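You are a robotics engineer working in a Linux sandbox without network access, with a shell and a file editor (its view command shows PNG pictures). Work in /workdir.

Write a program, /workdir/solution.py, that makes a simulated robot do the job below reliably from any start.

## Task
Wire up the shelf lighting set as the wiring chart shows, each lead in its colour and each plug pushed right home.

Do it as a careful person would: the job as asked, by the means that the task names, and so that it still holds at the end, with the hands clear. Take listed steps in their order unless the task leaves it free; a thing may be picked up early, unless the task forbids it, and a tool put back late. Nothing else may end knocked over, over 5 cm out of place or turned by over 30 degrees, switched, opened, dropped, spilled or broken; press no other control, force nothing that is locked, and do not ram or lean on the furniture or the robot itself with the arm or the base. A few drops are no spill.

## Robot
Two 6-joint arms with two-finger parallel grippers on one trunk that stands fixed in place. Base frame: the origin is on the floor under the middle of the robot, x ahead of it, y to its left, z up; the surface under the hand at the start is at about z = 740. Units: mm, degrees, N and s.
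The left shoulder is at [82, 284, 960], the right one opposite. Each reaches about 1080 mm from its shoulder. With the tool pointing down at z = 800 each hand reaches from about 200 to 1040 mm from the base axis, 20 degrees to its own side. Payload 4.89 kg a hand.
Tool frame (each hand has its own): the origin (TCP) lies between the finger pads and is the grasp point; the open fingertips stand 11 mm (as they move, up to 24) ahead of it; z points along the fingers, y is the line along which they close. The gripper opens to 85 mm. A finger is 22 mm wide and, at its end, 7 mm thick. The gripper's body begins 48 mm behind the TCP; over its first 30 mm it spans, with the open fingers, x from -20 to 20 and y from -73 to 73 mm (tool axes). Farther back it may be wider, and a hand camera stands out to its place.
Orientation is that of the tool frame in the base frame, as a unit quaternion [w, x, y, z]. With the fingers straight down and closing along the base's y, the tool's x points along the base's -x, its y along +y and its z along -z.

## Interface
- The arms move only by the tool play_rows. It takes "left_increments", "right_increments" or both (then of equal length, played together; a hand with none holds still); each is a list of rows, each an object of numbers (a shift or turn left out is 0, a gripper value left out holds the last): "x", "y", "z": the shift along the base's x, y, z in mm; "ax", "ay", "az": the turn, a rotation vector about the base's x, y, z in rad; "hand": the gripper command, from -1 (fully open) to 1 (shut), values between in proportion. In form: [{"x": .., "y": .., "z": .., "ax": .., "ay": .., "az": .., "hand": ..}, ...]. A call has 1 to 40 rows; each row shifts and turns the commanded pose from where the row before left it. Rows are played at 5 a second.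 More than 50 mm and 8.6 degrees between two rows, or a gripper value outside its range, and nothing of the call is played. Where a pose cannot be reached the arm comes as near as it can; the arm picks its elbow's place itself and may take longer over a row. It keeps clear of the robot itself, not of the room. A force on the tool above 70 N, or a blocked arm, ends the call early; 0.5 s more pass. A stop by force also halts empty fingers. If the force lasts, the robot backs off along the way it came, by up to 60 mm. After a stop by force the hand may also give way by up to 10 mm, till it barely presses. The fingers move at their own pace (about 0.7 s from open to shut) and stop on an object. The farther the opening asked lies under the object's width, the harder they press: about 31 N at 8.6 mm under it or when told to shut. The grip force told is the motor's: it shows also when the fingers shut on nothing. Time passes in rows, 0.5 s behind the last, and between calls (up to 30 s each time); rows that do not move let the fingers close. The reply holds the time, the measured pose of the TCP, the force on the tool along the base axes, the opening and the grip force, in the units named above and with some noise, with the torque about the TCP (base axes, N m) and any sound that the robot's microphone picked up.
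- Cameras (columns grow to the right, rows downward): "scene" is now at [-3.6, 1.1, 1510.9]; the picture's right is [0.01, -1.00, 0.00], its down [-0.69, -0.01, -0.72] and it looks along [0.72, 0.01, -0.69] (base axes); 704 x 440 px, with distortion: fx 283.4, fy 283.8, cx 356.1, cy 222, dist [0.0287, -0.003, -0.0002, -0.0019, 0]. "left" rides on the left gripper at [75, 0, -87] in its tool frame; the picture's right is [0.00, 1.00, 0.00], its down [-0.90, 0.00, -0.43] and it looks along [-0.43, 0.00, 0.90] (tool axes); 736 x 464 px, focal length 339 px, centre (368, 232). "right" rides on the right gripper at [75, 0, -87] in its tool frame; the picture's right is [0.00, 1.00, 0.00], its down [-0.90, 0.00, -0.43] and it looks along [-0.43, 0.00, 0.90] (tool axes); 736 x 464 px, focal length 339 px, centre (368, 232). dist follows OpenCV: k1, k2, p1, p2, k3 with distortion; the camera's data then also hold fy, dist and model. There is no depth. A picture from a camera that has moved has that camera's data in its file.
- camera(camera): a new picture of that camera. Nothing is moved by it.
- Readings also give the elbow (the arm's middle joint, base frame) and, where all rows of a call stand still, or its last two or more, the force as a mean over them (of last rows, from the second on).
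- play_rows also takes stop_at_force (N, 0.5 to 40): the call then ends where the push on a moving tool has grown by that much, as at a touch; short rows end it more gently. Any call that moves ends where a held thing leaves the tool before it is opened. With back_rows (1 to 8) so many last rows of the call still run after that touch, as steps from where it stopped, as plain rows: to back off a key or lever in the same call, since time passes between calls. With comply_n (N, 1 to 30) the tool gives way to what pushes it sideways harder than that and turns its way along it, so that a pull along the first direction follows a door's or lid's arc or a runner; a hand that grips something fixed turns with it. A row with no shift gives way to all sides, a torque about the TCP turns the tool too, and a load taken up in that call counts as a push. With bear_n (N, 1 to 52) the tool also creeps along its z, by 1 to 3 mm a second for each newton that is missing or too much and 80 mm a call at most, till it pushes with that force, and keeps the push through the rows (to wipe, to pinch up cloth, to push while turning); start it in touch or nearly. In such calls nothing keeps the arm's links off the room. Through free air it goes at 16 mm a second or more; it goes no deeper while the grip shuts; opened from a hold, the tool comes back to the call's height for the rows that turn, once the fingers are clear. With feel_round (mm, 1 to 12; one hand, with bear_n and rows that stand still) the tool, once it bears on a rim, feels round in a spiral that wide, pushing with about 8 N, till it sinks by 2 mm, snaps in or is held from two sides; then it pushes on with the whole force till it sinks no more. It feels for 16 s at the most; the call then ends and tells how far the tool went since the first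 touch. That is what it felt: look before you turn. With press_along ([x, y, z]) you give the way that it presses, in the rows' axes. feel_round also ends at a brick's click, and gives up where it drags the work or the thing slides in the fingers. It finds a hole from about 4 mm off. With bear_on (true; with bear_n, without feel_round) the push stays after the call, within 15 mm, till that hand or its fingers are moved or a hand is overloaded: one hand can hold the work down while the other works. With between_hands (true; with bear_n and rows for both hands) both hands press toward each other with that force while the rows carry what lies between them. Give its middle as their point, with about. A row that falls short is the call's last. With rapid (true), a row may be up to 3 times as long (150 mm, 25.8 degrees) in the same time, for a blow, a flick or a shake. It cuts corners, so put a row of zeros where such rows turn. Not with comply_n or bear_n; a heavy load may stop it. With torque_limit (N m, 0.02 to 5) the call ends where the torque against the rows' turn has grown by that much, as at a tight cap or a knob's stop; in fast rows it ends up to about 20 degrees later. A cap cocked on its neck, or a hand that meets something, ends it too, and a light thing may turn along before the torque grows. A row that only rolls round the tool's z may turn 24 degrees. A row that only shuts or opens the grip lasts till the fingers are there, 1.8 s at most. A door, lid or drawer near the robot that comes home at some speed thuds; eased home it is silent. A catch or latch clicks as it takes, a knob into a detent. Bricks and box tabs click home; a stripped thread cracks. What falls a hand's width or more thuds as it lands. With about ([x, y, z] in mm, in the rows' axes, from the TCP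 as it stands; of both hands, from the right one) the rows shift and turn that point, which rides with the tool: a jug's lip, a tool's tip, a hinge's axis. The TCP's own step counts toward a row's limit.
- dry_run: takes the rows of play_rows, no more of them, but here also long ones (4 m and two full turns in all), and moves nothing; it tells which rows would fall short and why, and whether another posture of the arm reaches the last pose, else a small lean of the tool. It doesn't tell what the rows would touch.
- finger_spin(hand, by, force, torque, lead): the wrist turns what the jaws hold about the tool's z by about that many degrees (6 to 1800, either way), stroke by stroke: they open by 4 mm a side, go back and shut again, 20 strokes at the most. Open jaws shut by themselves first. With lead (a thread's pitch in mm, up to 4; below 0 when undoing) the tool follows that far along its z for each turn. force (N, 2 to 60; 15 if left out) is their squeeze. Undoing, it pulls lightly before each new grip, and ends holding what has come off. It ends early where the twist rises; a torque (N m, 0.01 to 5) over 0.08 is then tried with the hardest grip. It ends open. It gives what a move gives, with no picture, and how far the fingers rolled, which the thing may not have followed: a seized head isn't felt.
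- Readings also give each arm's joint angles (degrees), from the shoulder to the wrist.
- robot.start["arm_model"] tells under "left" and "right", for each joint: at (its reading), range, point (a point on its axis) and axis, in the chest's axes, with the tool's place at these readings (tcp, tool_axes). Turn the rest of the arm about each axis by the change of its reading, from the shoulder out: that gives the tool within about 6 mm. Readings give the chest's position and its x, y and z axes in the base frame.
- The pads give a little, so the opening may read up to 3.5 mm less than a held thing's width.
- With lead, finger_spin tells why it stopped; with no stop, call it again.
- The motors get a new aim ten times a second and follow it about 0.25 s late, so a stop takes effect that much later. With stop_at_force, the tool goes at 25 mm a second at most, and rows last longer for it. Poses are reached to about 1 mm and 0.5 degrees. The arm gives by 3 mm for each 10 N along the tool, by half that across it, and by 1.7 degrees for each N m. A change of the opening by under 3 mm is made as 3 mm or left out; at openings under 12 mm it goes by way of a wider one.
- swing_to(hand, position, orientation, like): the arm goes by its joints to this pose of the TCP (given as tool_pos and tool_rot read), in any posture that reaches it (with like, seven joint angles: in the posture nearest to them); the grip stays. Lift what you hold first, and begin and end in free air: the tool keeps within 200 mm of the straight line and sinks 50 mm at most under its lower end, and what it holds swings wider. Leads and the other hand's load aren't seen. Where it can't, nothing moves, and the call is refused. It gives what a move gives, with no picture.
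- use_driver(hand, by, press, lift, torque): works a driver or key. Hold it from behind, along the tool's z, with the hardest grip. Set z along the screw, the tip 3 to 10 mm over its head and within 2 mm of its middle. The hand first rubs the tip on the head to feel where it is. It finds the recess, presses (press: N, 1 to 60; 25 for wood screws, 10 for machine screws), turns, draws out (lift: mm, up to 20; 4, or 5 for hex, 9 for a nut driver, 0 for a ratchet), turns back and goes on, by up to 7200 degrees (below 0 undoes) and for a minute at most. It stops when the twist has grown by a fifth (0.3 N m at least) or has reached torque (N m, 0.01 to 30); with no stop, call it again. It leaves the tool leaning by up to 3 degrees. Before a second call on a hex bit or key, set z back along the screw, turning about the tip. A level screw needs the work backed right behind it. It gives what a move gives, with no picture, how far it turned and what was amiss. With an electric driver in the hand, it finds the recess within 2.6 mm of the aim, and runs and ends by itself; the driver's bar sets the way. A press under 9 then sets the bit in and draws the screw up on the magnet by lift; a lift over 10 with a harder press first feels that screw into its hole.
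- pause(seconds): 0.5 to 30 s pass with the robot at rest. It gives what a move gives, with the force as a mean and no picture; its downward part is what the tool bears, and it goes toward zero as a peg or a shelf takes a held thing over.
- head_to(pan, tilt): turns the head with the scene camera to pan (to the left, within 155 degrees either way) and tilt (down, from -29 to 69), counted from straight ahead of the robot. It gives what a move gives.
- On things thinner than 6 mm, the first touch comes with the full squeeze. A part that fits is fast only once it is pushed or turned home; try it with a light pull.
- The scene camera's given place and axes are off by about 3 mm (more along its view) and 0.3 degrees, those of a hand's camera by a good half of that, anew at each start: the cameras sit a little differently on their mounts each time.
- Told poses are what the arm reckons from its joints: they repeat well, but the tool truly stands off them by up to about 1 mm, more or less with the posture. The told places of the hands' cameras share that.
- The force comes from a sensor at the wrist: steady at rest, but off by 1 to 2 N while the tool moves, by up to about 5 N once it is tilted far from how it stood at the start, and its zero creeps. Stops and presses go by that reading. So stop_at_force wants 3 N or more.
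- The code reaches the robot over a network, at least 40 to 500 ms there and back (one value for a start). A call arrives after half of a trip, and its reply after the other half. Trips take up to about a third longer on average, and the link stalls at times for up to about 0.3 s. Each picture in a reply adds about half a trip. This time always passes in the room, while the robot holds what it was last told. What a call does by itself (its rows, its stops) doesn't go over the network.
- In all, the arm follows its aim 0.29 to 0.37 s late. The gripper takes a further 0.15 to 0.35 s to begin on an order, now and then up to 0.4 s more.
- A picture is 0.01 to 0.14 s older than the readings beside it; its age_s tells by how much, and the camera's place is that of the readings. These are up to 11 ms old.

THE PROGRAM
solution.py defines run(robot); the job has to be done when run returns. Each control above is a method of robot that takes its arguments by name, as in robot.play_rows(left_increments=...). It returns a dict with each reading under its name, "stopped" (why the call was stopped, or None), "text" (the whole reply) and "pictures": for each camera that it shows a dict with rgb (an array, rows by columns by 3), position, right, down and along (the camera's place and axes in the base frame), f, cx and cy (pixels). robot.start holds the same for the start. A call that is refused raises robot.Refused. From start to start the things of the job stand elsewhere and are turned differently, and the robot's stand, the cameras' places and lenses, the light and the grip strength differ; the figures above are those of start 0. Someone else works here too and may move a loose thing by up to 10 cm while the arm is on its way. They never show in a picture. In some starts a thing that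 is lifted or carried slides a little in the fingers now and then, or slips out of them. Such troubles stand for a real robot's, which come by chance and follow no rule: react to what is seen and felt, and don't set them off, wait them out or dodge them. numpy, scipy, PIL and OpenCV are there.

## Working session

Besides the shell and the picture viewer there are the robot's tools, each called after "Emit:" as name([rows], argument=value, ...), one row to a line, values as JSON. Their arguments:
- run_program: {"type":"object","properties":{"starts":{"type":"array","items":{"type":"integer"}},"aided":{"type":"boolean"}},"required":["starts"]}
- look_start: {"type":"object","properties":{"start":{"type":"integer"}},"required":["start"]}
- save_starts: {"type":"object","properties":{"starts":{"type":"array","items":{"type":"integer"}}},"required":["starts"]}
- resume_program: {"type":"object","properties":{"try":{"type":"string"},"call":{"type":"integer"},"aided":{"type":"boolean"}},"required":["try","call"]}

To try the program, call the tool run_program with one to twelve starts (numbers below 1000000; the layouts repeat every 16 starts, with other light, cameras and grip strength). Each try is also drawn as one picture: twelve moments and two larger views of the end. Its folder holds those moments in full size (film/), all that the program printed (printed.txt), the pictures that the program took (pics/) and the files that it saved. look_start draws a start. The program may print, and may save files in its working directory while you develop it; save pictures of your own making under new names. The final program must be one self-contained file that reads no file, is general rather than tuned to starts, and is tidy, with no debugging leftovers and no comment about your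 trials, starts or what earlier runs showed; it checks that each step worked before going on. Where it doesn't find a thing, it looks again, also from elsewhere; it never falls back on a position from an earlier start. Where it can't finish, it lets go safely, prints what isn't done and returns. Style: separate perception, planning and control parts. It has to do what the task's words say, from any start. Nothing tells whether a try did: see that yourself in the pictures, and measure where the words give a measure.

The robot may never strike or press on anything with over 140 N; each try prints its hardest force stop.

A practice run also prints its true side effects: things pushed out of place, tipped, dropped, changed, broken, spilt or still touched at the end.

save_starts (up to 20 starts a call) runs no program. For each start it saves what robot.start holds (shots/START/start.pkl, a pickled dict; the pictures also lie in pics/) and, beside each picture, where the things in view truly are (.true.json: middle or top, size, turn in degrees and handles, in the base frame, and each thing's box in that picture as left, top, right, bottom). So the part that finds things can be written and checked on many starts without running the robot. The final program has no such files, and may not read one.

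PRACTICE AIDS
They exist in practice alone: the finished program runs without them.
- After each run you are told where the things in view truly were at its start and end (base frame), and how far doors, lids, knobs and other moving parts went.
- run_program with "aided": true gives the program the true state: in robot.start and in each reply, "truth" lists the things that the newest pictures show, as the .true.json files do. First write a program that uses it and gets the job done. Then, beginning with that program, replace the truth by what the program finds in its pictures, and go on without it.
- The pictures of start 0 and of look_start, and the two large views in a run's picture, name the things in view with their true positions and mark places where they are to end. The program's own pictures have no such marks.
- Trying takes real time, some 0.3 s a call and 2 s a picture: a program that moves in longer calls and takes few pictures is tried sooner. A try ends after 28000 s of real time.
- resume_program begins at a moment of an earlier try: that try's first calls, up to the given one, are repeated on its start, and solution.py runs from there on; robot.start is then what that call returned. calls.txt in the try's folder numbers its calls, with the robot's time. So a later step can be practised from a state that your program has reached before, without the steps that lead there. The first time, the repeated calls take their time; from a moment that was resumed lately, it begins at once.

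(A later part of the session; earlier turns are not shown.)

Emit:
run_program(starts=[208,209,210,211,212,213,214,215])

```text
start 208: the program ran to its end; ended at 1669 s after 812 calls; force stops 0; side effects: none; picture: runs/027_start208/film.png
truly, at the start (base frame, mm): red lead middle [656.0, 198.0, 743.0]; red plug middle [654.0, 460.0, 746.0], turned 0.0 degrees; red plug middle [657.0, -63.0, 746.0], turned -180.0 degrees; yellow lead middle [864.0, 39.0, 743.0]; yellow plug middle [853.0, 300.0, 746.0], turned 2.0 degrees; yellow plug middle [882.0, -223.0, 746.0], turned -176.0 degrees; blue lead middle [757.0, 51.0, 743.0]; blue plug middle [770.0, 314.0, 746.0], turned -3.0 degrees; blue plug middle [746.0, -212.0, 746.0], turned 177.0 degrees; white lead middle [631.0, 55.0, 743.0]; white plug middle [638.0, 316.0, 746.0], turned -2.0 degrees; white plug middle [623.0, -206.0, 746.0], turned 178.0 degrees; white lead middle [696.0, 18.0, 743.0]; white plug middle [711.0, 279.0, 746.0], turned -4.0 degrees; white plug middle [679.0, -243.0, 746.0], turned 176.0 degrees; white lead middle [803.0, -123.0, 744.0]
truly, at the end (base frame, mm): red lead middle [758.0, 292.0, 751.0]; red plug middle [881.0, 425.0, 764.0], turned -90.0 degrees; red plug middle [881.0, 155.0, 764.0], turned -90.0 degrees; yellow lead middle [757.0, 248.0, 749.0]; yellow plug middle [883.0, 335.0, 764.0], turned -90.0 degrees; yellow plug middle [883.0, 120.0, 764.0], turned -90.0 degrees; blue lead middle [757.0, 197.0, 754.0]; blue plug middle [883.0, 245.0, 764.0], turned -90.0 degrees; blue plug middle [883.0, 85.0, 764.0], turned 80.0 degrees; white lead middle [773.0, -105.0, 750.0]; white plug middle [881.0, 50.0, 764.0], turned -90.0 degrees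; white plug middle [881.0, -278.0, 764.0], turned -90.0 degrees; white lead middle [767.0, -3.0, 749.0]; white plug middle [881.0, 15.0, 764.0], turned -90.0 degrees; white plug middle [881.0, -130.0, 764.0], turned -90.0 degrees; white lead middle [796.0, -183.0, 748.0]
Trying anew with the white plug for channel 4: there is no room for the fingers.
Done: white lead from channel 1 to LIGHT C.
Done: white lead from channel 2 to LIGHT A.
Done: white lead from channel 3 to LIGHT D.
Done: white lead from channel 4 to LIGHT B.
Done: red lead from POWER to DRIVER.
Done: yellow lead from SENSE to SENSOR.
Done: blue lead from DIM to DIMMER.

start 209: the program ran to its end; ended at 1372 s after 801 calls; force stops 0; side effects: none; picture: runs/027_start209/film.png
truly, at the start (base frame, mm): red lead middle [636.0, 61.0, 743.0]; red plug middle [645.0, 322.0, 746.0], turned -2.0 degrees; red plug middle [626.0, -200.0, 746.0], turned 178.0 degrees; yellow lead middle [751.0, 142.0, 743.0]; yellow plug middle [776.0, 402.0, 746.0], turned -7.0 degrees; yellow plug middle [738.0, -114.0, 746.0], turned -169.0 degrees; blue lead middle [823.0, 150.0, 743.0]; blue plug middle [863.0, 410.0, 746.0], turned -9.0 degrees; blue plug middle [784.0, -111.0, 746.0], turned 171.0 degrees; white lead middle [757.0, -9.0, 744.0]; white plug middle [752.0, 252.0, 748.0], turned 3.0 degrees; white plug middle [751.0, -270.0, 746.0], turned -180.0 degrees; white lead middle [711.0, -46.0, 743.0]; white plug middle [703.0, 215.0, 746.0], turned 2.0 degrees; white plug middle [718.0, -307.0, 746.0], turned -178.0 degrees; white lead middle [774.0, -114.0, 743.0]
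truly, at the end (base frame, mm): red lead middle [758.0, 243.0, 751.0]; red plug middle [881.0, 375.0, 764.0], turned -90.0 degrees; red plug middle [881.0, 105.0, 764.0], turned -90.0 degrees; yellow lead middle [755.0, 195.0, 749.0]; yellow plug middle [883.0, 285.0, 764.0], turned -90.0 degrees; yellow plug middle [883.0, 70.0, 764.0], turned -90.0 degrees; blue lead middle [751.0, 121.0, 750.0]; blue plug middle [883.0, 195.0, 764.0], turned -90.0 degrees; blue plug middle [884.0, 35.0, 764.0], turned -90.0 degrees; white lead middle [785.0, -136.0, 753.0]; white plug middle [881.0, 0.0, 764.0], turned -90.0 degrees; white plug middle [881.0, -328.0, 764.0], turned -90.0 degrees; white lead middle [753.0, -80.0, 749.0]; white plug middle [881.0, -35.0, 764.0], turned -90.0 degrees; white plug middle [881.0, -180.0, 764.0], turned -90.0 degrees; white lead middle [782.0, -126.0, 752.0]
Trying anew with the white plug for LIGHT C: there is no room for the fingers.
Done: white lead from channel 1 to LIGHT C.
Done: white lead from channel 2 to LIGHT A.
Done: white lead from channel 3 to LIGHT D.
Done: white lead from channel 4 to LIGHT B.
Done: red lead from POWER to DRIVER.
Done: yellow lead from SENSE to SENSOR.
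Done: blue lead from DIM to DIMMER.

start 210: the program ran to its end; ended at 1453 s after 815 calls; force stops 0; side effects: none; picture: runs/027_start210/film.png
truly, at the start (base frame, mm): red lead middle [681.0, -34.0, 744.0]; red plug middle [717.0, 217.0, 746.0], turned -3.0 degrees; red plug middle [664.0, -290.0, 746.0], turned 168.0 degrees; yellow lead middle [856.0, -38.0, 743.0]; yellow plug middle [843.0, 223.0, 746.0], turned 2.0 degrees; yellow plug middle [869.0, -299.0, 746.0], turned -176.0 degrees; blue lead middle [856.0, 82.0, 743.0]; blue plug middle [862.0, 344.0, 746.0], turned 0.0 degrees; blue plug middle [849.0, -179.0, 748.0], turned -174.0 degrees; white lead middle [652.0, -140.0, 743.0]; white plug middle [657.0, 121.0, 746.0], turned -1.0 degrees; white plug middle [647.0, -401.0, 746.0], turned 179.0 degrees; white lead middle [683.0, -117.0, 743.0]; white plug middle [696.0, 138.0, 747.0], turned -19.0 degrees; white plug middle [694.0, -371.0, 746.0], turned 166.0 degrees; white lead middle [791.0, -218.0, 743.0]
truly, at the end (base frame, mm): red lead middle [759.0, 195.0, 749.0]; red plug middle [881.0, 325.0, 764.0], turned -90.0 degrees; red plug middle [881.0, 55.0, 764.0], turned -90.0 degrees; yellow lead middle [821.0, 47.0, 758.0]; yellow plug middle [884.0, 235.0, 764.0], turned -93.0 degrees; yellow plug middle [883.0, 20.0, 764.0], turned -90.0 degrees; blue lead middle [805.0, 135.0, 754.0]; blue plug middle [884.0, 145.0, 764.0], turned -90.0 degrees; blue plug middle [883.0, -15.0, 764.0], turned 65.0 degrees; white lead middle [770.0, -212.0, 751.0]; white plug middle [881.0, -50.0, 764.0], turned -90.0 degrees; white plug middle [881.0, -378.0, 764.0], turned -90.0 degrees; white lead middle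 [792.0, -88.0, 753.0]; white plug middle [881.0, -85.0, 764.0], turned -90.0 degrees; white plug middle [881.0, -230.0, 764.0], turned -90.0 degrees; white lead middle [774.0, -181.0, 750.0]
Trying anew with the yellow plug for SENSOR: the fingers met something beside the plug.
Trying anew with the yellow plug for SENSOR: the fingers met something beside the plug.
Done: white lead from channel 1 to LIGHT C.
Done: white lead from channel 2 to LIGHT A.
Done: white lead from channel 3 to LIGHT D.
Done: white lead from channel 4 to LIGHT B.
Done: red lead from POWER to DRIVER.
Done: yellow lead from SENSE to SENSOR.
Done: blue lead from DIM to DIMMER.

start 211: the program ran to its end; ended at 1413 s after 765 calls; force stops 0; side effects: none; picture: runs/027_start211/film.png
truly, at the start (base frame, mm): red lead middle [678.0, 207.0, 743.0]; red plug middle [693.0, 466.0, 746.0], turned -3.0 degrees; red plug middle [670.0, -53.0, 746.0], turned 178.0 degrees; yellow lead middle [682.0, 120.0, 744.0]; yellow plug middle [685.0, 382.0, 749.0], turned -4.0 degrees; yellow plug middle [678.0, -143.0, 748.0], turned 179.0 degrees; blue lead middle [821.0, 208.0, 743.0]; blue plug middle [762.0, 464.0, 746.0], turned 12.0 degrees; blue plug middle [880.0, -46.0, 746.0], turned 179.0 degrees; white lead middle [650.0, 43.0, 743.0]; white plug middle [643.0, 304.0, 746.0], turned 2.0 degrees; white plug middle [656.0, -218.0, 746.0], turned -178.0 degrees; white lead middle [693.0, -28.0, 743.0]; white plug middle [711.0, 232.0, 746.0], turned -6.0 degrees; white plug middle [685.0, -289.0, 746.0], turned -178.0 degrees; white lead middle [795.0, 96.0, 743.0]
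truly, at the end (base frame, mm): red lead middle [761.0, 299.0, 750.0]; red plug middle [881.0, 425.0, 764.0], turned -90.0 degrees; red plug middle [881.0, 155.0, 764.0], turned -90.0 degrees; yellow lead middle [752.0, 234.0, 751.0]; yellow plug middle [883.0, 335.0, 764.0], turned -90.0 degrees; yellow plug middle [883.0, 120.0, 764.0], turned -90.0 degrees; blue lead middle [759.0, 201.0, 751.0]; blue plug middle [883.0, 245.0, 764.0], turned -90.0 degrees; blue plug middle [883.0, 85.0, 764.0], turned -98.0 degrees; white lead middle [757.0, -14.0, 750.0]; white plug middle [881.0, 15.0, 764.0], turned -90.0 degrees; white plug middle [881.0, -130.0, 764.0], turned -90.0 degrees; white lead middle [771.0, -182.0, 750.0]; white plug middle [881.0, -20.0, 764.0], turned -90.0 degrees; white plug middle [881.0, -352.0, 764.0], turned -90.0 degrees; white lead middle [771.0, -105.0, 752.0]
Done: white lead from channel 1 to LIGHT C.
Done: white lead from channel 2 to LIGHT A.
Done: white lead from channel 3 to LIGHT D.
Done: white lead from channel 4 to LIGHT B.
Done: red lead from POWER to DRIVER.
Done: yellow lead from SENSE to SENSOR.
Done: blue lead from DIM to DIMMER.

start 212: the program ran to its end; ended at 1642 s after 954 calls; force stops 0; side effects: none; picture: runs/027_start212/film.png
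truly, at the start (base frame, mm): red lead middle [686.0, 151.0, 743.0]; red plug middle [696.0, 412.0, 746.0], turned -3.0 degrees; red plug middle [677.0, -111.0, 746.0], turned 177.0 degrees; yellow lead middle [797.0, 127.0, 743.0]; yellow plug middle [845.0, 384.0, 746.0], turned 1.0 degrees; yellow plug middle [738.0, -128.0, 746.0], turned 175.0 degrees; blue lead middle [833.0, 142.0, 743.0]; blue plug middle [794.0, 402.0, 746.0], turned 9.0 degrees; blue plug middle [878.0, -117.0, 746.0], turned -176.0 degrees; white lead middle [642.0, -73.0, 743.0]; white plug middle [654.0, 188.0, 746.0], turned -3.0 degrees; white plug middle [630.0, -334.0, 746.0], turned 177.0 degrees; white lead middle [740.0, 16.0, 745.0]; white plug middle [703.0, 273.0, 746.0], turned 12.0 degrees; white plug middle [813.0, -230.0, 748.0], turned -148.0 degrees; white lead middle [822.0, -91.0, 743.0]
truly, at the end (base frame, mm): red lead middle [759.0, 293.0, 749.0]; red plug middle [881.0, 425.0, 764.0], turned -90.0 degrees; red plug middle [881.0, 155.0, 764.0], turned -90.0 degrees; yellow lead middle [772.0, 274.0, 752.0]; yellow plug middle [884.0, 335.0, 764.0], turned -90.0 degrees; yellow plug middle [883.0, 120.0, 764.0], turned -98.0 degrees; blue lead middle [796.0, 220.0, 755.0]; blue plug middle [883.0, 245.0, 764.0], turned -90.0 degrees; blue plug middle [883.0, 85.0, 764.0], turned 90.0 degrees; white lead middle [748.0, -46.0, 756.0]; white plug middle [881.0, 15.0, 764.0], turned 46.0 degrees; white plug middle [881.0, -130.0, 764.0], turned -90.0 degrees; white lead middle [772.0, -103.0, 754.0]; white plug middle [881.0, 50.0, 764.0], turned -90.0 degrees; white plug middle [881.0, -278.0, 764.0], turned -90.0 degrees; white lead middle [756.0, -138.0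, 750.0]
Trying anew with the white plug for channel 4: there is no room for the fingers.
Trying anew with the white plug for LIGHT D: the cord is caught.
Trying anew with the white plug for LIGHT A: there is no room for the fingers.
Trying anew with the white plug for LIGHT C: the cord is caught.
The plug in channel 2 has come out.
Done: white lead from channel 1 to LIGHT C.
Done: white lead from channel 2 to LIGHT A.
Done: white lead from channel 3 to LIGHT D.
Done: white lead from channel 4 to LIGHT B.
Done: red lead from POWER to DRIVER.
Done: yellow lead from SENSE to SENSOR.
Done: blue lead from DIM to DIMMER.

start 213: the program ran to its end; ended at 1918 s after 1135 calls; force stops 1, the hardest at 70 N; side effects: none; picture: runs/027_start213/film.png
truly, at the start (base frame, mm): red lead middle [685.0, -21.0, 743.0]; red plug middle [705.0, 237.0, 746.0], turned -1.0 degrees; red plug middle [678.0, -280.0, 748.0], turned -172.0 degrees; yellow lead middle [757.0, 97.0, 743.0]; yellow plug middle [787.0, 358.0, 746.0], turned -8.0 degrees; yellow plug middle [733.0, -165.0, 749.0], turned 174.0 degrees; blue lead middle [823.0, 30.0, 745.0]; blue plug middle [858.0, 288.0, 746.0], turned 179.0 degrees; blue plug middle [807.0, -224.0, 746.0], turned 19.0 degrees; white lead middle [682.0, -3.0, 743.0]; white plug middle [643.0, 251.0, 746.0], turned -2.0 degrees; white plug middle [740.0, -257.0, 746.0], turned -169.0 degrees; white lead middle [709.0, -192.0, 744.0]; white plug middle [716.0, 58.0, 747.0], turned 22.0 degrees; white plug middle [680.0, -448.0, 746.0], turned 176.0 degrees; white lead middle [817.0, -36.0, 743.0]
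truly, at the end (base frame, mm): red lead middle [759.0, 194.0, 750.0]; red plug middle [881.0, 325.0, 764.0], turned -90.0 degrees; red plug middle [881.0, 55.0, 764.0], turned -90.0 degrees; yellow lead middle [755.0, 136.0, 749.0]; yellow plug middle [883.0, 235.0, 764.0], turned -90.0 degrees; yellow plug middle [883.0, 20.0, 764.0], turned -90.0 degrees; blue lead middle [756.0, 93.0, 751.0]; blue plug middle [883.0, 145.0, 764.0], turned 90.0 degrees; blue plug middle [884.0, -15.0, 764.0], turned -90.0 degrees; white lead middle [807.0, -167.0, 755.0]; white plug middle [881.0, -50.0, 764.0], turned -90.0 degrees; white plug middle [881.0, -378.0, 764.0], turned -90.0 degrees; white lead middle [775.0, -107.0, 749.0]; white plug middle [881.0, -85.0, 764.0], turned -90.0 degrees; white plug middle [881.0, -230.0, 764.0], turned -90.0 degrees; white lead middle [815.0, -239.0, 754.0]
Trying anew with the white plug for channel 1: the plug has slid in the fingers.
Trying anew with the blue plug for DIM: there is no room for the fingers.
Trying anew with the blue plug for DIM: the cord was caught or slipped.
Trying anew with the blue plug for DIM: the fingers didn't shut on the plug alone.
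The plug in channel 4 has come out.
Trying anew with the blue plug for DIM: there is no room for the fingers.
Trying anew with the white plug for channel 4: the plug isn't where it was seen.
Trying anew with the blue plug for DIM: the cord was caught or slipped.
Trying anew with the blue plug for DIM: the cord is caught.
The plug in channel 1 has come out.
Trying anew with the yellow plug for SENSE: the fingers didn't shut on the plug alone.
Done: white lead from channel 1 to LIGHT C.
Done: white lead from channel 2 to LIGHT A.
Done: white lead from channel 3 to LIGHT D.
Done: white lead from channel 4 to LIGHT B.
Done: red lead from POWER to DRIVER.
Done: yellow lead from SENSE to SENSOR.
Done: blue lead from DIM to DIMMER.

start 214: the program ran to its end; ended at 1436 s after 748 calls; force stops 0; side effects: none; picture: runs/027_start214/film.png
truly, at the start (base frame, mm): red lead middle [682.0, 58.0, 743.0]; red plug middle [691.0, 319.0, 746.0], turned -2.0 degrees; red plug middle [672.0, -203.0, 746.0], turned 178.0 degrees; yellow lead middle [772.0, 97.0, 743.0]; yellow plug middle [809.0, 358.0, 746.0], turned -12.0 degrees; yellow plug middle [739.0, -165.0, 746.0], turned 173.0 degrees; blue lead middle [792.0, -29.0, 743.0]; blue plug middle [800.0, 233.0, 746.0], turned 3.0 degrees; blue plug middle [784.0, -292.0, 746.0], turned 178.0 degrees; white lead middle [651.0, -109.0, 743.0]; white plug middle [655.0, 153.0, 746.0], turned -1.0 degrees; white plug middle [647.0, -370.0, 746.0], turned 179.0 degrees; white lead middle [716.0, -105.0, 743.0]; white plug middle [715.0, 156.0, 746.0], turned 0.0 degrees; white plug middle [716.0, -366.0, 746.0], turned -180.0 degrees; white lead middle [768.0, -165.0, 743.0]
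truly, at the end (base frame, mm): red lead middle [758.0, 193.0, 750.0]; red plug middle [881.0, 325.0, 764.0], turned -90.0 degrees; red plug middle [881.0, 55.0, 764.0], turned -90.0 degrees; yellow lead middle [764.0, 161.0, 749.0]; yellow plug middle [884.0, 235.0, 764.0], turned -90.0 degrees; yellow plug middle [883.0, 20.0, 764.0], turned -90.0 degrees; blue lead middle [760.0, 101.0, 753.0]; blue plug middle [883.0, 145.0, 764.0], turned -90.0 degrees; blue plug middle [883.0, -15.0, 764.0], turned 102.0 degrees; white lead middle [768.0, -216.0, 752.0]; white plug middle [881.0, -50.0, 764.0], turned -90.0 degrees; white plug middle [881.0, -378.0, 764.0], turned -90.0 degrees; white lead middle [762.0, -112.0, 750.0]; white plug middle [881.0, -85.0, 764.0], turned -90.0 degrees; white plug middle [881.0, -230.0, 764.0], turned -90.0 degrees; white lead middle [780.0, -173.0, 753.0]
Done: white lead from channel 1 to LIGHT C.
Done: white lead from channel 2 to LIGHT A.
Done: white lead from channel 3 to LIGHT D.
Done: white lead from channel 4 to LIGHT B.
Done: red lead from POWER to DRIVER.
Done: yellow lead from SENSE to SENSOR.
Done: blue lead from DIM to DIMMER.

start 215: the program ran to its end; ended at 1358 s after 773 calls; force stops 0; side effects: none; picture: runs/027_start215/film.png
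truly, at the start (base frame, mm): red lead middle [662.0, 21.0, 743.0]; red plug middle [646.0, 281.0, 746.0], turned 3.0 degrees; red plug middle [678.0, -240.0, 746.0], turned -177.0 degrees; yellow lead middle [730.0, 89.0, 743.0]; yellow plug middle [717.0, 352.0, 746.0], turned 3.0 degrees; yellow plug middle [744.0, -174.0, 746.0], turned -177.0 degrees; blue lead middle [814.0, -66.0, 743.0]; blue plug middle [799.0, 197.0, 746.0], turned 4.0 degrees; blue plug middle [850.0, -326.0, 746.0], turned -172.0 degrees; white lead middle [641.0, -103.0, 743.0]; white plug middle [644.0, 158.0, 746.0], turned -1.0 degrees; white plug middle [639.0, -364.0, 746.0], turned 179.0 degrees; white lead middle [728.0, -217.0, 743.0]; white plug middle [722.0, 44.0, 746.0], turned 2.0 degrees; white plug middle [736.0, -479.0, 746.0], turned -178.0 degrees; white lead middle [795.0, -74.0, 743.0]
truly, at the end (base frame, mm): red lead middle [758.0, 193.0, 751.0]; red plug middle [881.0, 325.0, 764.0], turned -89.0 degrees; red plug middle [881.0, 55.0, 764.0], turned -90.0 degrees; yellow lead middle [756.0, 146.0, 749.0]; yellow plug middle [884.0, 235.0, 764.0], turned -90.0 degrees; yellow plug middle [883.0, 20.0, 764.0], turned -90.0 degrees; blue lead middle [751.0, 71.0, 750.0]; blue plug middle [884.0, 145.0, 764.0], turned -90.0 degrees; blue plug middle [883.0, -15.0, 764.0], turned -90.0 degrees; white lead middle [774.0, -200.0, 751.0]; white plug middle [881.0, -50.0, 764.0], turned -90.0 degrees; white plug middle [881.0, -378.0, 764.0], turned -90.0 degrees; white lead middle [772.0, -284.0, 750.0]; white plug middle [881.0, -120.0, 764.0], turned -90.0 degrees; white plug middle [881.0, -452.0, 764.0], turned -90.0 degrees; white lead middle [817.0, -106.0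, 751.0]
Trying anew with the blue plug for DIM: the fingers met something beside the plug.
Done: white lead from channel 1 to LIGHT C.
Done: white lead from channel 2 to LIGHT A.
Done: white lead from channel 3 to LIGHT D.
Done: white lead from channel 4 to LIGHT B.
Done: red lead from POWER to DRIVER.
Done: yellow lead from SENSE to SENSOR.
Done: blue lead from DIM to DIMMER.
```

View /workdir/runs/027_start213/film.png

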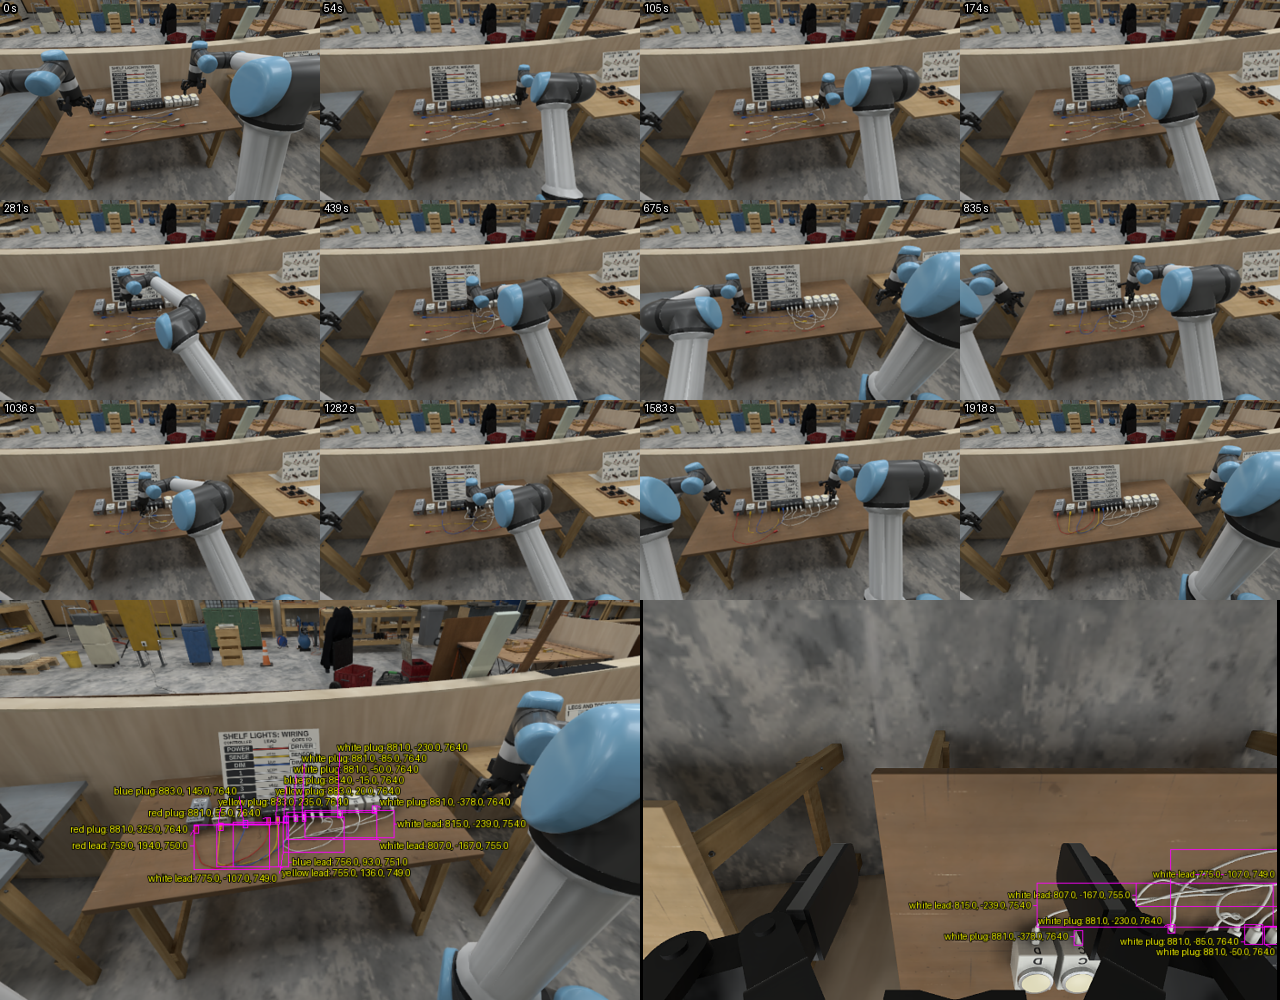

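```bash
cd /workdir; ls runs/027_start213 | head; grep -n -i "force\|stop" runs/027_start213/calls.txt | head -20; sed -n 1,12p runs/027_start213/calls.txt | cut -c1-220; for s in 208 209 210 211 212 213 214 215; do tail -1 runs/027_start$s/calls.txt | cut -c1-100; done
```

```text
calls.txt
film
film.png
pics
printed.txt
solution.py
1 3.4 s play_rows
2 3.5 s camera
3 3.7 s camera
4 6.2 s play_rows
5 6.4 s camera
6 6.6 s camera
7 9.1 s play_rows
8 9.2 s camera
9 9.4 s camera
10 11.2 s play_rows
11 11.3 s camera
12 11.5 s camera
812 1668.7 s play_rows
801 1371.8 s play_rows
815 1452.5 s play_rows
765 1413.0 s play_rows
954 1641.9 s play_rows
1135 1918.3 s play_rows
748 1435.8 s play_rows
773 1358.4 s play_rows
```

```bash
cd /workdir; sed -n 520,1010p solution.py
```

```text
        self.view = view
        height, width = view.rgb.shape[:2]
        floor = view.on_plane(grid(np.arange(0, height, 2), np.arange(0, width, 2))[..., ::-1], bench.z * UP, UP)
        ahead = (view.depth(floor) > 0) & (bench.row.gap(floor) > 1) & (bench.margin(floor) > 2)
        self.gripper = view.gripper_mask()
        self.on_bench = np.kron(ahead, np.ones((2, 2), bool))[:height, :width] & ~self.gripper
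        rgb = cv2.GaussianBlur(view.rgb.astype(np.float32), (0, 0), 0.6) + 4
        pixels = rgb[::3, ::3][self.on_bench[::3, ::3]]
        brown = pixels[(pixels[:, 0] > 1.25 * pixels[:, 2]) & (pixels[:, 0] < 2.4 * pixels[:, 2])]
        relative = rgb / np.median(brown if len(brown) > 50 else rgb.reshape(-1, 3), axis=0)
        red, blue = np.log(relative[..., 0] / relative[..., 1]), np.log(relative[..., 2] / relative[..., 1])
        self.brightness = relative[..., 1]
        self.wood = np.hypot(red, blue) < 0.13
        cool = blue - red
        near_blue = cv2.dilate((cool > 0.9).astype(np.uint8), np.ones((5, 5), np.uint8)) > 0
        near_blue &= (self.brightness < 1.4) | (cool > 0.9)
        kinds = {"red": (red > 0.03) & (red > -1.2 * blue) & (cool < 0.1),
                 "yellow": (blue < -0.03) & (red <= -1.2 * blue),
                 "blue": (cool > 0) & near_blue,
                 "white": (cool > 0) & ~near_blue}
        self.cover = {}
        for colour, tint in LEAD_TINTS.items():
            wood, lead = np.moveaxis(relative @ np.linalg.pinv(np.array([(1, 1, 1), tint], np.float32)), -1, 0)
            share = lead / np.maximum(lead + np.maximum(wood, 0), 1e-3)
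            self.cover[colour] = (np.clip((share - 0.08) / 0.72, 0, 1) * kinds[colour]).astype(np.float32)
        self.anything = np.minimum(sum(self.cover.values()), 1)

    def telling(self, colour):
        """Where the picture can tell this colour from what lies behind it."""
        return self.on_bench if colour == "white" else ~self.gripper


@dataclass(eq=False)
class Plug:
    """A plug: the middle of its body and the way its pin points; socket is where it is seated."""
    colour: str
    centre: np.ndarray
    heading: float
    pitch: float = 0.0
    roll: float = 0.0
    doubt: float = 0.0
    socket: Socket = None

    @property
    def axes(self):
        return frame(self.heading, self.pitch, self.roll)

    def along(self, distance):
        return self.centre + distance * self.axes[:, 0]

    @property
    def width(self):
        """Its body's width from side to side, which grows as it stands on an edge."""
        return BODY_WIDTH + (BODY_DIAGONAL - BODY_WIDTH) * abs(math.sin(math.radians(2 * self.roll)))

    @property
    def tail(self):
        return self.along(-BODY_LENGTH / 2 - BOOT_LENGTH)

    @property
    def tip(self):
        return self.along(BODY_LENGTH / 2 + PIN_LENGTH[self.colour])


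def seated_plug(socket, row):
    return Plug(socket.colour, socket.point - BODY_LENGTH / 2 * row.inward, row.heading, socket=socket)


def plug_parts(colour):
    """Points on the plug's three convex parts (body, boot and pin), in its own axes."""
    def circle(x, radius):
        angles = np.arange(16) * math.pi / 8
        return np.c_[np.full(16, x), radius * np.cos(angles), radius * np.sin(angles)]

    half, bevel = BODY_LENGTH / 2, 2.2
    rounds = np.array([d for d in itertools.product((0, 1), repeat=3) if any(d)], float)
    rounds /= np.linalg.norm(rounds, axis=1, keepdims=True)
    corner = np.array([half, BODY_WIDTH / 2, BODY_WIDTH / 2]) + bevel * (rounds - 1)
    tip, radius = half + PIN_LENGTH[colour], PIN_RADIUS[colour]
    return (np.vstack([corner * signs for signs in itertools.product((-1, 1), repeat=3)]),
            np.vstack([circle(-half, 4.2), circle(-half - BOOT_LENGTH, 3.0)]),
            np.vstack([circle(half, radius), circle(tip - 0.5 * radius, radius), circle(tip, 0.5 * radius)]))


PLUG_PARTS = {colour: plug_parts(colour) for colour in COLOURS}


def plug_hulls(view, plug):
    """Each part's outline in a picture: (its corners in the plug's axes, their pixels)."""
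    hulls, axes = [], plug.axes
    for points in PLUG_PARTS[plug.colour]:
        uv = view.project(plug.centre + points @ axes.T)
        order = cv2.convexHull(uv.astype(np.float32), returnPoints=False).ravel()
        hulls.append((points[order], uv[order]))
    return hulls


def plug_mask(view, plug, grow=0):
    mask = np.zeros(view.rgb.shape[:2], np.uint8)
    for _, uv in plug_hulls(view, plug):
        cv2.fillConvexPoly(mask, (uv * 16).round().astype(np.int32), 1, shift=4)
    return cv2.dilate(mask, np.ones((2 * grow + 1,) * 2, np.uint8)) > 0


def plug_outline(view, plug):
    """Points round the plug's silhouette: in its own axes, their outward normals in the picture,
    and the number of the part that each belongs to."""
    hulls, found = plug_hulls(view, plug), []
    sides = []
    for _, uv in hulls:
        edges = np.roll(uv, -1, 0) - uv
        lengths = np.maximum(np.linalg.norm(edges, axis=1), 1e-9)
        sides.append((lengths, np.c_[edges[:, 1], -edges[:, 0]] / lengths[:, None]))
    scale = view.focal / view.depth(plug.centre)
    for k, ((points, uv), (lengths, normals)) in enumerate(zip(hulls, sides)):
        run = np.r_[0, np.cumsum(lengths)]
        stops = np.arange(0, run[-1], 1.3 * scale)
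        index = np.minimum(np.searchsorted(run, stops, "right") - 1, len(uv) - 1)
        share = ((stops - run[index]) / lengths[index])[:, None]
        local = points[index] * (1 - share) + np.roll(points, -1, 0)[index] * share
        pixels = uv[index] * (1 - share) + np.roll(uv, -1, 0)[index] * share
        keep = local[:, 0] > -BODY_LENGTH / 2 - BOOT_LENGTH + 1
        for j, (_, other) in enumerate(hulls):
            if j != k:
                keep &= (pixels @ sides[j][1].T - (other * sides[j][1]).sum(1)).max(1) > 0.8 * scale
        found.append((local[keep], normals[index][keep], np.full(keep.sum(), k)))
    return [np.concatenate(column) for column in zip(*found)]


def outline_misses(look, plug, reach, telling):
    """Per outline point, how far outward (mm) the picture's edge lies; NaN where none is in reach.
    Also gives the points, their normals, and whether the picture can tell and shows the plug there."""
    view = look.view
    local, normals, parts = plug_outline(view, plug)
    scale = view.focal / view.depth(plug.centre)
    steps = np.linspace(-reach, reach, 25)
    pixels = view.project(plug.centre + local @ plug.axes.T)
    uv = pixels[:, None] + normals[:, None] * (steps * scale)[:, None]
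    pin = parts == 2
    cover = np.where(pin[:, None], sample(look.cover["white"], uv), sample(look.cover[plug.colour], uv))
    beyond = pixels + normals * 0.8 * scale
    usable = np.where(pin, sample(telling["white"], beyond), sample(telling[plug.colour], beyond)) > 0.99
    falls = (cover[:, :-1] >= 0.5) & (cover[:, 1:] < 0.5)
    places = steps[:-1] + (steps[1] - steps[0]) * (cover[:, :-1] - 0.5) / np.maximum(cover[:, :-1] - cover[:, 1:], 1e-6)
    nearest = np.where(falls, np.abs(places), np.inf).argmin(1)
    misses = np.where(falls.any(1) & usable, places[np.arange(len(places)), nearest], np.nan)
    filled = sample(look.anything, pixels - normals * 1.1 * scale) > 0.4
    return misses, local, normals / scale, usable, filled


def moved_plug(plug, change):
    """The plug shifted along its level axes (forward, left, up) and turned (heading, pitch, roll)."""
    return Plug(plug.colour, plug.centre + frame(plug.heading) @ change[:3], plug.heading + change[3],
                plug.pitch + change[4], plug.roll + change[5])


def fit_plug(looks, guess, leeway, starts=(0,)):
    """Fits the plug's shape to its outline in these looks. leeway is how far the guess may be off,
    as for moved_plug; starts are forward shifts to begin from. Gives the plug and
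    the share of its outline that the pictures bear out."""
    leeway, results = np.asarray(leeway, float), []
    telling = [{c: look.telling(c).astype(np.float32) for c in {"white", guess.colour}} for look in looks]
    for forward in starts:
        change = np.array([forward, 0, 0, 0, 0, 0], float)
        for reach in (5.0, 4.0, 3.0, 2.2, 1.6, 1.3, 1.2, 1.2):
            plug = moved_plug(guess, change)
            nudged = [moved_plug(guess, change + 0.1 * unit) for unit in np.eye(6)]
            placings = [(p.centre, p.axes.T) for p in [plug] + nudged]
            normal, right, tally = np.diag(leeway ** -2), -change / leeway ** 2, np.zeros(3)
            for look, tells in zip(looks, telling):
                misses, local, normals, usable, filled = outline_misses(look, plug, reach, tells)
                seen = ~np.isnan(misses)
                uv = look.view.project(np.array([centre + local[seen] @ axes for centre, axes in placings]))
                jacobian = ((uv[1:] - uv[0]) * normals[seen]).sum(-1).T / 0.1
                weight = (1 + (misses[seen] / (0.35 * reach)) ** 2) ** -2 / 0.55 ** 2
                normal = normal + (jacobian.T * weight) @ jacobian
                right = right + (jacobian.T * weight) @ misses[seen]
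                tally += (np.abs(misses[seen]) < 0.7).sum(), (usable & ~filled).sum(), usable.sum()
            change = change + np.linalg.solve(normal, right)
        results.append(((tally[0] - tally[1]) / max(tally[2], 25), change))
    quality, change = max(results, key=lambda r: r[0] - 0.004 * ((r[1] / leeway) ** 2).sum())
    return moved_plug(guess, change), float(quality)


def locate_plug(looks, guess):
    """The plug near a guess, whether it lies flat, on its edge or on top of cords; and the fit's quality."""
    leeway = (6, 4, 3, 8, 6, 10)
    best = fit_plug(looks, guess, leeway, starts=(0, 4, -4, 9, -9, 14, -14))
    for up, roll in ((2.5, 45), (2, 22), (2, -22), (7, 0), (9, 45), (14, 0), (15, 45)):
        if best[1] < 0.85:
            other = fit_plug(looks, moved_plug(guess, np.array([0, 0, up, 0, 0, roll])), leeway, starts=(0, 6, -6))
            best = other if other[1] > best[1] + 0.04 else best
    return best


def held_plug(view, expected):
    """The plug between the pads, which may have slid or swung from where it is expected, and how
    sharp its outline stands out (0 to 1). Goes by edges, as the hand's shadow dulls the colours."""
    local, normals, parts = plug_outline(view, expected)
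    telling = (parts < 2) & ((np.abs(normals[:, 1]) > 0.6) | (local[:, 0] < -BODY_LENGTH / 2 - 1))
    cord = np.array([(-BODY_LENGTH / 2 - BOOT_LENGTH - 2, side * CORD_RADIUS, 0) for side in (-1, 1)])
    local, normals = np.vstack([local[telling], cord]), np.vstack([normals[telling], [(1, 0), (1, 0)]])
    logs = np.log(cv2.GaussianBlur(view.rgb.astype(np.float32), (0, 0), 0.7) + 10)
    inner = np.array(list(itertools.product(np.linspace(-10, 11, 6), (-3, 0, 3), (BODY_WIDTH / 2,))))
    own = colour_likeness(view.rgb, expected.colour)
    slides = grid(np.arange(-14, 14.1, 0.5), np.arange(-6, 6.1, 1.5)).reshape(-1, 2)
    best = (-np.inf,)
    for pitch in np.arange(-24, 24.1, 3):
        centres = expected.centre + slides @ frame(expected.heading).T[[0, 2]]
        axes = frame(expected.heading, expected.pitch + pitch)
        uv = view.project(centres[:, None] + local @ axes.T)
        contrast = np.linalg.norm(sample(logs, uv + 1.2 * normals) - sample(logs, uv - 1.2 * normals), axis=-1)
        filling = sample(own, view.project(centres[:, None] + inner @ axes.T))
        sharpness = (contrast / (contrast + 0.3)).mean(1) * filling.mean(1)
        scores = sharpness - 0.012 * np.sqrt((slides ** 2).sum(1) + (pitch / 3) ** 2)
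        k = scores.argmax()
        best = max(best, (scores[k], sharpness[k], *slides[k], pitch))
    _, sharpness, forward, up, pitch = best
    return moved_plug(expected, np.array([forward, 0, up, 0, pitch, 0])), float(sharpness)


def colour_likeness(rgb, colour):
    """Per pixel, from 0 to 1, whether it could show this colour of lead, lit or in shadow."""
    red, green, blue = np.moveaxis(np.log(cv2.GaussianBlur(rgb.astype(np.float32), (0, 0), 1.0) + 6), -1, 0)
    margins = {"red": red - green - 0.45,
               "yellow": np.minimum(green - blue - 0.4, 0.5 - red + green),
               "blue": blue - red - 0.3,
               "white": np.minimum(0.3 - np.abs(red - blue), green - np.median(green) + 0.4)}
    return np.clip(0.5 + margins[colour] / 0.3, 0, 1)


def cord_offset(look, colour, place, heading):
    """How far to the left of a place a cord runs along this heading with nothing beside it, or None."""
    asides = np.arange(-18, 18.1, 0.5)
    offsets = grid(np.arange(-9, 9.1, 1.5), asides)
    uv = look.view.project(place + offsets @ frame(heading).T[:2])
    own, anything = sample(look.cover[colour], uv).mean(0), sample(look.anything, uv).mean(0)
    ridge = np.convolve(own, np.ones(9) / 9, "same") - 0.025 * np.abs(asides)
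    k = ridge.argmax()
    beside = (np.abs(asides - asides[k]) > 4.5) & (np.abs(asides - asides[k]) < 8)
    return float(asides[k]) if ridge[k] > 0.35 and anything[beside].mean() < 0.35 else None


def cord_room(look):
    """Per pixel, how deep it lies inside any lead's silhouette (pixels); large where it can't be told."""
    mask = (look.anything > 0.4) | look.gripper | (~look.on_bench & ~look.wood)
    fine = cv2.resize(np.where(mask, np.maximum(look.anything, 0.6), look.anything), None, fx=2, fy=2) > 0.45
    return cv2.resize(cv2.distanceTransform(fine.astype(np.uint8), cv2.DIST_L2, 3), mask.shape[::-1]) / 2


def things_round(looks, plug, bench):
    """Points in the core of other cords and plugs round a plug, higher than that of a cord lying flat."""
    spread = np.arange(-34, 34.1, 1.25)
    local = np.stack(np.meshgrid(spread, spread, np.arange(1.05, 42, 1.25), indexing="ij"), -1)
    points = np.array([plug.centre[0], plug.centre[1], bench.z]) + local @ frame(plug.heading).T
    depth, foreign = np.inf, False
    for look in looks:
        view = look.view
        uv = view.project(points)
        depth = np.minimum(depth, sample(cord_room(look), uv, 50) * view.depth(points) / view.focal)
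        plain = (look.anything > 0.5) & look.on_bench & ~plug_mask(view, plug, 2)
        foreign = foreign | (sample(plain.astype(np.float32), uv) > 0.5)
    core = depth > np.clip(ndimage.maximum_filter(depth, 5) - 0.6, 0.9, 1.35)
    return points[foreign & core & (local[..., 2] > 2)]


def plug_pattern(colour):
    """Places round a plug seen from above: on its body, on its boot, on its pin, and off it."""
    def patch(xs, ys):
        return np.array(list(itertools.product(xs, ys)), float)

    tip = BODY_LENGTH / 2 + PIN_LENGTH[colour]
    return (patch(np.linspace(-11.5, 11.5, 7), (-4.8, -2.4, 0, 2.4, 4.8)),
            np.vstack([patch((-16, -19), (-2, 2)), patch((-22, -25), (0,))]),
            patch(np.linspace(17, tip - 2, 3), (0,)),
            np.vstack([patch((-9, -3, 3, 9), (-11.5, 11.5)), patch((18, 21), (-7.5, -5.5, 5.5, 7.5)),
                       patch((-19, -22, -26), (-7, 7)), patch((tip + 3.5, tip + 7), (-1.5, 1.5))]))


def plugs_in_look(look, colour, bench, ys):
    """Likely loose plugs of one colour between two y values, each with its doubt."""
    xs = np.arange(bench.extent[0] - 30, bench.row.middle[0] + 30)
    ys = np.arange(ys[0] - 45, ys[1] + 45)
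    places = np.dstack([grid(xs, ys), np.full((len(xs), len(ys)), bench.z + BODY_WIDTH / 2 + 0.5)])
    uv = look.view.project(places)
    own, metal, anything = (sample(layer, uv) for layer in (look.cover[colour], look.cover["white"], look.anything))
    told = sample(look.telling(colour).astype(np.float32), uv)
    if colour == "white":
        own = own * np.clip((sample(look.brightness, uv) - 0.7) / 0.3, 0, 1)
    present = np.maximum(own * (0.35 + 0.65 * told), 0.55 * (anything - own))
    on_cost, pin_cost = -np.log(0.04 + 0.96 * present), -np.log(0.15 + 0.85 * np.maximum(metal, 0.5 * anything))
    off_cost = -np.log(1 - 0.8 * own * told)
    solid = (cv2.blur(own * told, (9, 9)) > 0.55) & (cv2.blur(np.minimum(anything, 1), (9, 9)) > 0.85)
    solid &= (bench.row.gap(places) > 4) & (bench.margin(places) > -5)
    solid[:40], solid[-30:], solid[:, :45], solid[:, -45:] = False, False, False, False
    cells = np.argwhere(solid[::2, ::2]) * 2.0
    if not len(cells):
        return []
    parts = list(zip(plug_pattern(colour), (on_cost, on_cost, pin_cost, off_cost), (0.5, 0.6, 0.8, 0.5)))

    def doubts(middles, headings):
        turn = np.radians(headings)[..., None]
        total = 0
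        for pattern, cost, weight in parts:
            x = middles[..., :1] + np.cos(turn) * pattern[:, 0] - np.sin(turn) * pattern[:, 1]
            y = middles[..., 1:] + np.sin(turn) * pattern[:, 0] + np.cos(turn) * pattern[:, 1]
            total = total + weight * sample(cost.astype(np.float32), np.stack([y, x], -1)).sum(-1)
        return total

    headings = np.arange(0, 360, 10.0)
    table = doubts(cells[:, None], headings[None])
    fine = np.array(list(itertools.product((-1, 0, 1), (-1, 0, 1), (-5, -2.5, 0, 2.5, 5))))
    plugs = []
    while table.min() < 20 and len(plugs) < 12:
        k, j = np.unravel_index(table.argmin(), table.shape)
        tries = doubts(cells[k] + fine[:, :2], headings[j] + fine[:, 2])
        best = fine[tries.argmin()]
        centre = np.r_[cells[k] + best[:2] + [xs[0], ys[0]], bench.z + BODY_WIDTH / 2]
        plugs.append(Plug(colour, centre, wrap(headings[j] + best[2]), doubt=float(tries.min())))
        offsets = (cells - cells[k]) @ frame(headings[j])[:2, :2]
        table[(np.abs(offsets[:, 0]) < 20) & (np.abs(offsets[:, 1]) < 9)] = np.inf
    return plugs


def overlapping(first, second):
    offset = (second.centre - first.centre) @ frame(first.heading)
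    return abs(offset[0]) < 20 and abs(offset[1]) < 9


class BenchMap:
    """The bench in front of the boxes seen from above, one pixel a millimetre."""

    def __init__(self, looks, bench):
        middle = bench.row.middle
        self.looks, self.bench = looks, bench
        self.origin = np.array([middle[0] - 400, middle[1] - 700])
        cells = grid(np.arange(420.0), np.arange(1400.0)) + self.origin
        self.places = np.dstack([cells, np.full(cells.shape[:2], bench.z + CORD_RADIUS + 1)])
        self.cover = {colour: np.zeros(cells.shape[:2], np.float32) for colour in COLOURS}
        self.wood, self.seen = np.zeros(cells.shape[:2], bool), np.zeros(cells.shape[:2], bool)
        self.stations = np.array([look.view.place[1] for look in looks])
        nearest = np.abs(cells[0, :, 1, None] - self.stations).min(1)
        self.strips = []
        for look, station in zip(looks, self.stations):
            columns = np.flatnonzero(np.abs(cells[0, :, 1] - station) < nearest + 5)
            strip = np.s_[:, columns[0]:columns[-1] + 1]
            self.strips.append(cells[0, columns[[0, -1]], 1])
            uv = look.view.project(self.places[strip])
            seen = sample((~look.gripper).astype(np.float32), uv) > 0.99
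            self.seen[strip] |= seen
            self.wood[strip] |= seen & (sample(look.wood.astype(np.float32), uv) > 0.5)
            for colour in COLOURS:
                cover = sample(look.cover[colour], uv) * seen
                if colour == "white":
                    cover *= np.clip((sample(look.brightness, uv) - 0.8) / 0.4, 0, 1)
                self.cover[colour][strip] = np.maximum(self.cover[colour][strip], cover)
        self.known = self.seen & (bench.row.gap(self.places) > 1) & (bench.margin(self.places) > 0)
        for colour in COLOURS:
            self.cover[colour] *= self.known
        self.anything = np.minimum(sum(self.cover.values()), 1)

    def pixels(self, points):
        return (np.asarray(points)[..., :2] - self.origin)[..., ::-1]

    def at(self, layer, points, outside=0):
        return sample(layer, self.pixels(points), outside)

    def others(self, lead):
        """Where anything but this lead lies."""
        cord, plugs = np.zeros((2,) + self.anything.shape, np.uint8)
        cv2.polylines(cord, [self.pixels(path).round().astype(np.int32) for path in lead.paths], False, 1, 7)
        for end in lead.ends:
            cv2.polylines(plugs, [self.pixels([end.tail, end.tip]).round().astype(np.int32)], False, 1, 16)
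        foreign = cv2.blur(self.anything - self.cover[lead.colour], (3, 3)) > 0.6
        return self.anything * np.maximum(1 - cord, foreign) * (1 - plugs)

    def looks_at(self, point):
        """The looks, the nearest to a point first."""
        return [self.looks[k] for k in np.argsort(np.abs(self.stations - point[1]))]

    def bench_extent(self):
        """[front x, right y, left y] of the wooden top, as far as it was seen."""
        rows = np.flatnonzero(self.wood[:, 400:1000].mean(1) > 0.5)
        front = rows[0] if len(rows) else 100
        columns = np.flatnonzero(self.wood[front:front + 250].mean(0) > 0.4)
        sides = columns[[0, -1]] if len(columns) else np.array([0, 1399])
        return np.r_[self.origin[0] + front, self.origin[1] + sides]

    def plugs(self, colour, seated):
        """Likely loose plugs of one colour, the surest first."""
        found = [plug for look, (low, high) in zip(self.looks, self.strips)
                 for plug in plugs_in_look(look, colour, self.bench, (low - 10, high + 10))]
        kept = []
        for plug in sorted(found, key=lambda p: p.doubt):
            if not any(overlapping(other, plug) for other in kept + seated):
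                kept.append(plug)
        for plug in kept[:12]:
            if colour == "white" and plug.doubt > 1:
                plug.doubt += 10 * max(0.65 - self.outline_quality(plug), 0)
        return sorted(kept, key=lambda p: p.doubt)

    def outline_quality(self, plug):
        """How well two looks bear out a plug's outline; a knot of cords passes for a plug in one only."""
        guesses = (moved_plug(plug, np.array([0, 0, up, 0, 0, roll])) for up, roll in ((0, 0), (2.5, 45), (8, 0)))
        return max(fit_plug(self.looks_at(plug.centre)[:2], guess, (4, 3, 3, 6, 6, 10))[1] for guess in guesses)

    def shows_seated(self, plug):
        """Whether the nearest look shows this plug standing out of its socket."""
        look = self.looks_at(plug.centre)[0]
        points = plug.centre + np.array(list(itertools.product(np.linspace(-13, 1, 5), (-3, 0, 3), (0,)))) @ plug.axes.T
        uv = look.view.project(np.vstack([points, plug.along(-17), plug.along(-21)]))
        return bool(sample(look.cover[plug.colour], uv).mean() > 0.4 and sample(look.anything, uv).mean() > 0.85)

    def standoff(self, plug):
        """How far off its socket the nearest look shows a seated plug; NaN if it can't tell."""
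        seen, quality = fit_plug(self.looks_at(plug.centre)[:1], plug, (6, 1.5, 0.5, 4, 1, 3), starts=(0, -5, -10))
        return float((plug.centre - seen.centre) @ self.bench.row.inward) if quality > 0.45 else math.nan


class Trace:
    """Follows a cord from a plug along all smooth ways that the map allows, for its whole length."""
    STEP = 6.0
    TURNS = np.radians([-26, -16, -9, -4, 0, 4, 9, 16, 26])
    TURN_COSTS = np.array([4.0, 1.7, 0.6, 0.12, 0, 0.12, 0.6, 1.7, 4.0])
    BEAM = 600
    LENGTH_SPREAD = 6.0

    def __init__(self, bench_map, costs, plug):
        self.origin = bench_map.origin
        start = cord_start(bench_map, plug)
        across = np.array([-2, -1, 0, 1, 2.0])
        points = np.repeat(start + across[:, None] * direction(plug.heading + 90)[:2], 5, 0)
        angles = np.radians(plug.heading + 180 + np.tile(across * 6, 5))
        totals = 0.1 * (np.repeat(across, 5) ** 2 + np.tile(across, 5) ** 2)
        self.steps = [(points, angles, totals, None)]
        for _ in range(round((CORD_LENGTH + 4 * self.LENGTH_SPREAD) / self.STEP)):
            angles = (angles[:, None] + self.TURNS).ravel()
            parents = np.repeat(np.arange(len(points)), len(self.TURNS))
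            stride = self.STEP * np.c_[np.cos(angles), np.sin(angles)]
            points = points[parents] + stride
            totals = (totals[:, None] + self.TURN_COSTS).ravel() + bench_map.at(
                costs, np.array([points, points - stride / 2]), 1.5).sum(0)
            order = np.argsort(totals)[:4 * self.BEAM]
            cells = np.c_[points[order] / 1.6, angles[order] % (2 * math.pi) / 0.12].astype(np.int64) % 4096
            keep = order[np.sort(np.unique(cells @ [1 << 24, 1 << 12, 1], return_index=True)[1])[:self.BEAM]]
            points, angles, totals = points[keep], angles[keep], totals[keep]
            self.steps.append((points, angles, totals, parents[keep]))

    def path(self, step, index):
        points = []
        for places, _, _, parents in self.steps[step::-1]:
            points.append(places[index])
            index = None if parents is None else parents[index]
        return np.array(points[::-1])

    def open_end(self):
        """(cost, path) of the best way of the cord's full length, wherever it ends."""
        step = round(CORD_LENGTH / self.STEP)
        return float(self.steps[step][2][0]), self.path(step, 0)

    def to(self, bench_map, plug):
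        """(cost, path) of the best way that ends in this plug's boot."""
        goal, best = cord_start(bench_map, plug), (np.inf, 0, 0)
        for step in range(len(self.steps) - 10, len(self.steps)):
            points, angles, totals, _ = self.steps[step]
            ahead, aside = ((goal - points) @ frame(plug.heading)[:2, :2]).T
            costs = (totals + (aside / 3) ** 2 + (np.maximum(np.abs(ahead) - self.STEP / 2, 0) / 2) ** 2
                     + (wrap(np.degrees(angles) - plug.heading) / 18) ** 2
                     + ((step * self.STEP + ahead - CORD_LENGTH) / self.LENGTH_SPREAD) ** 2)
            best = min(best, (float(costs.min()), step, int(costs.argmin())))
        return best[0], self.path(*best[1:])


def cord_start(bench_map, plug):
    """Where the map shows the end of a plug's boot."""
    if plug.socket is None:
        return plug.tail[:2]
    view = bench_map.looks_at(plug.centre)[0].view
    return view.on_plane(view.project(plug.tail), bench_map.places[0, 0], UP)[:2]


def cord_costs(bench_map, colour):
    """Per pixel, the cost of laying a cord of this colour over it."""
    own = cv2.GaussianBlur(bench_map.cover[colour], (0, 0), 0.8)
    hidden = np.maximum(bench_map.anything - bench_map.cover[colour], 0.7 * ~bench_map.known)
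    hidden = cv2.GaussianBlur(hidden, (0, 0), 1.0)
    return -np.log(np.clip(own / 0.8 + 0.6 * hidden, 0.1, 1)).astype(np.float32)


@dataclass(eq=False)
class Lead:
```

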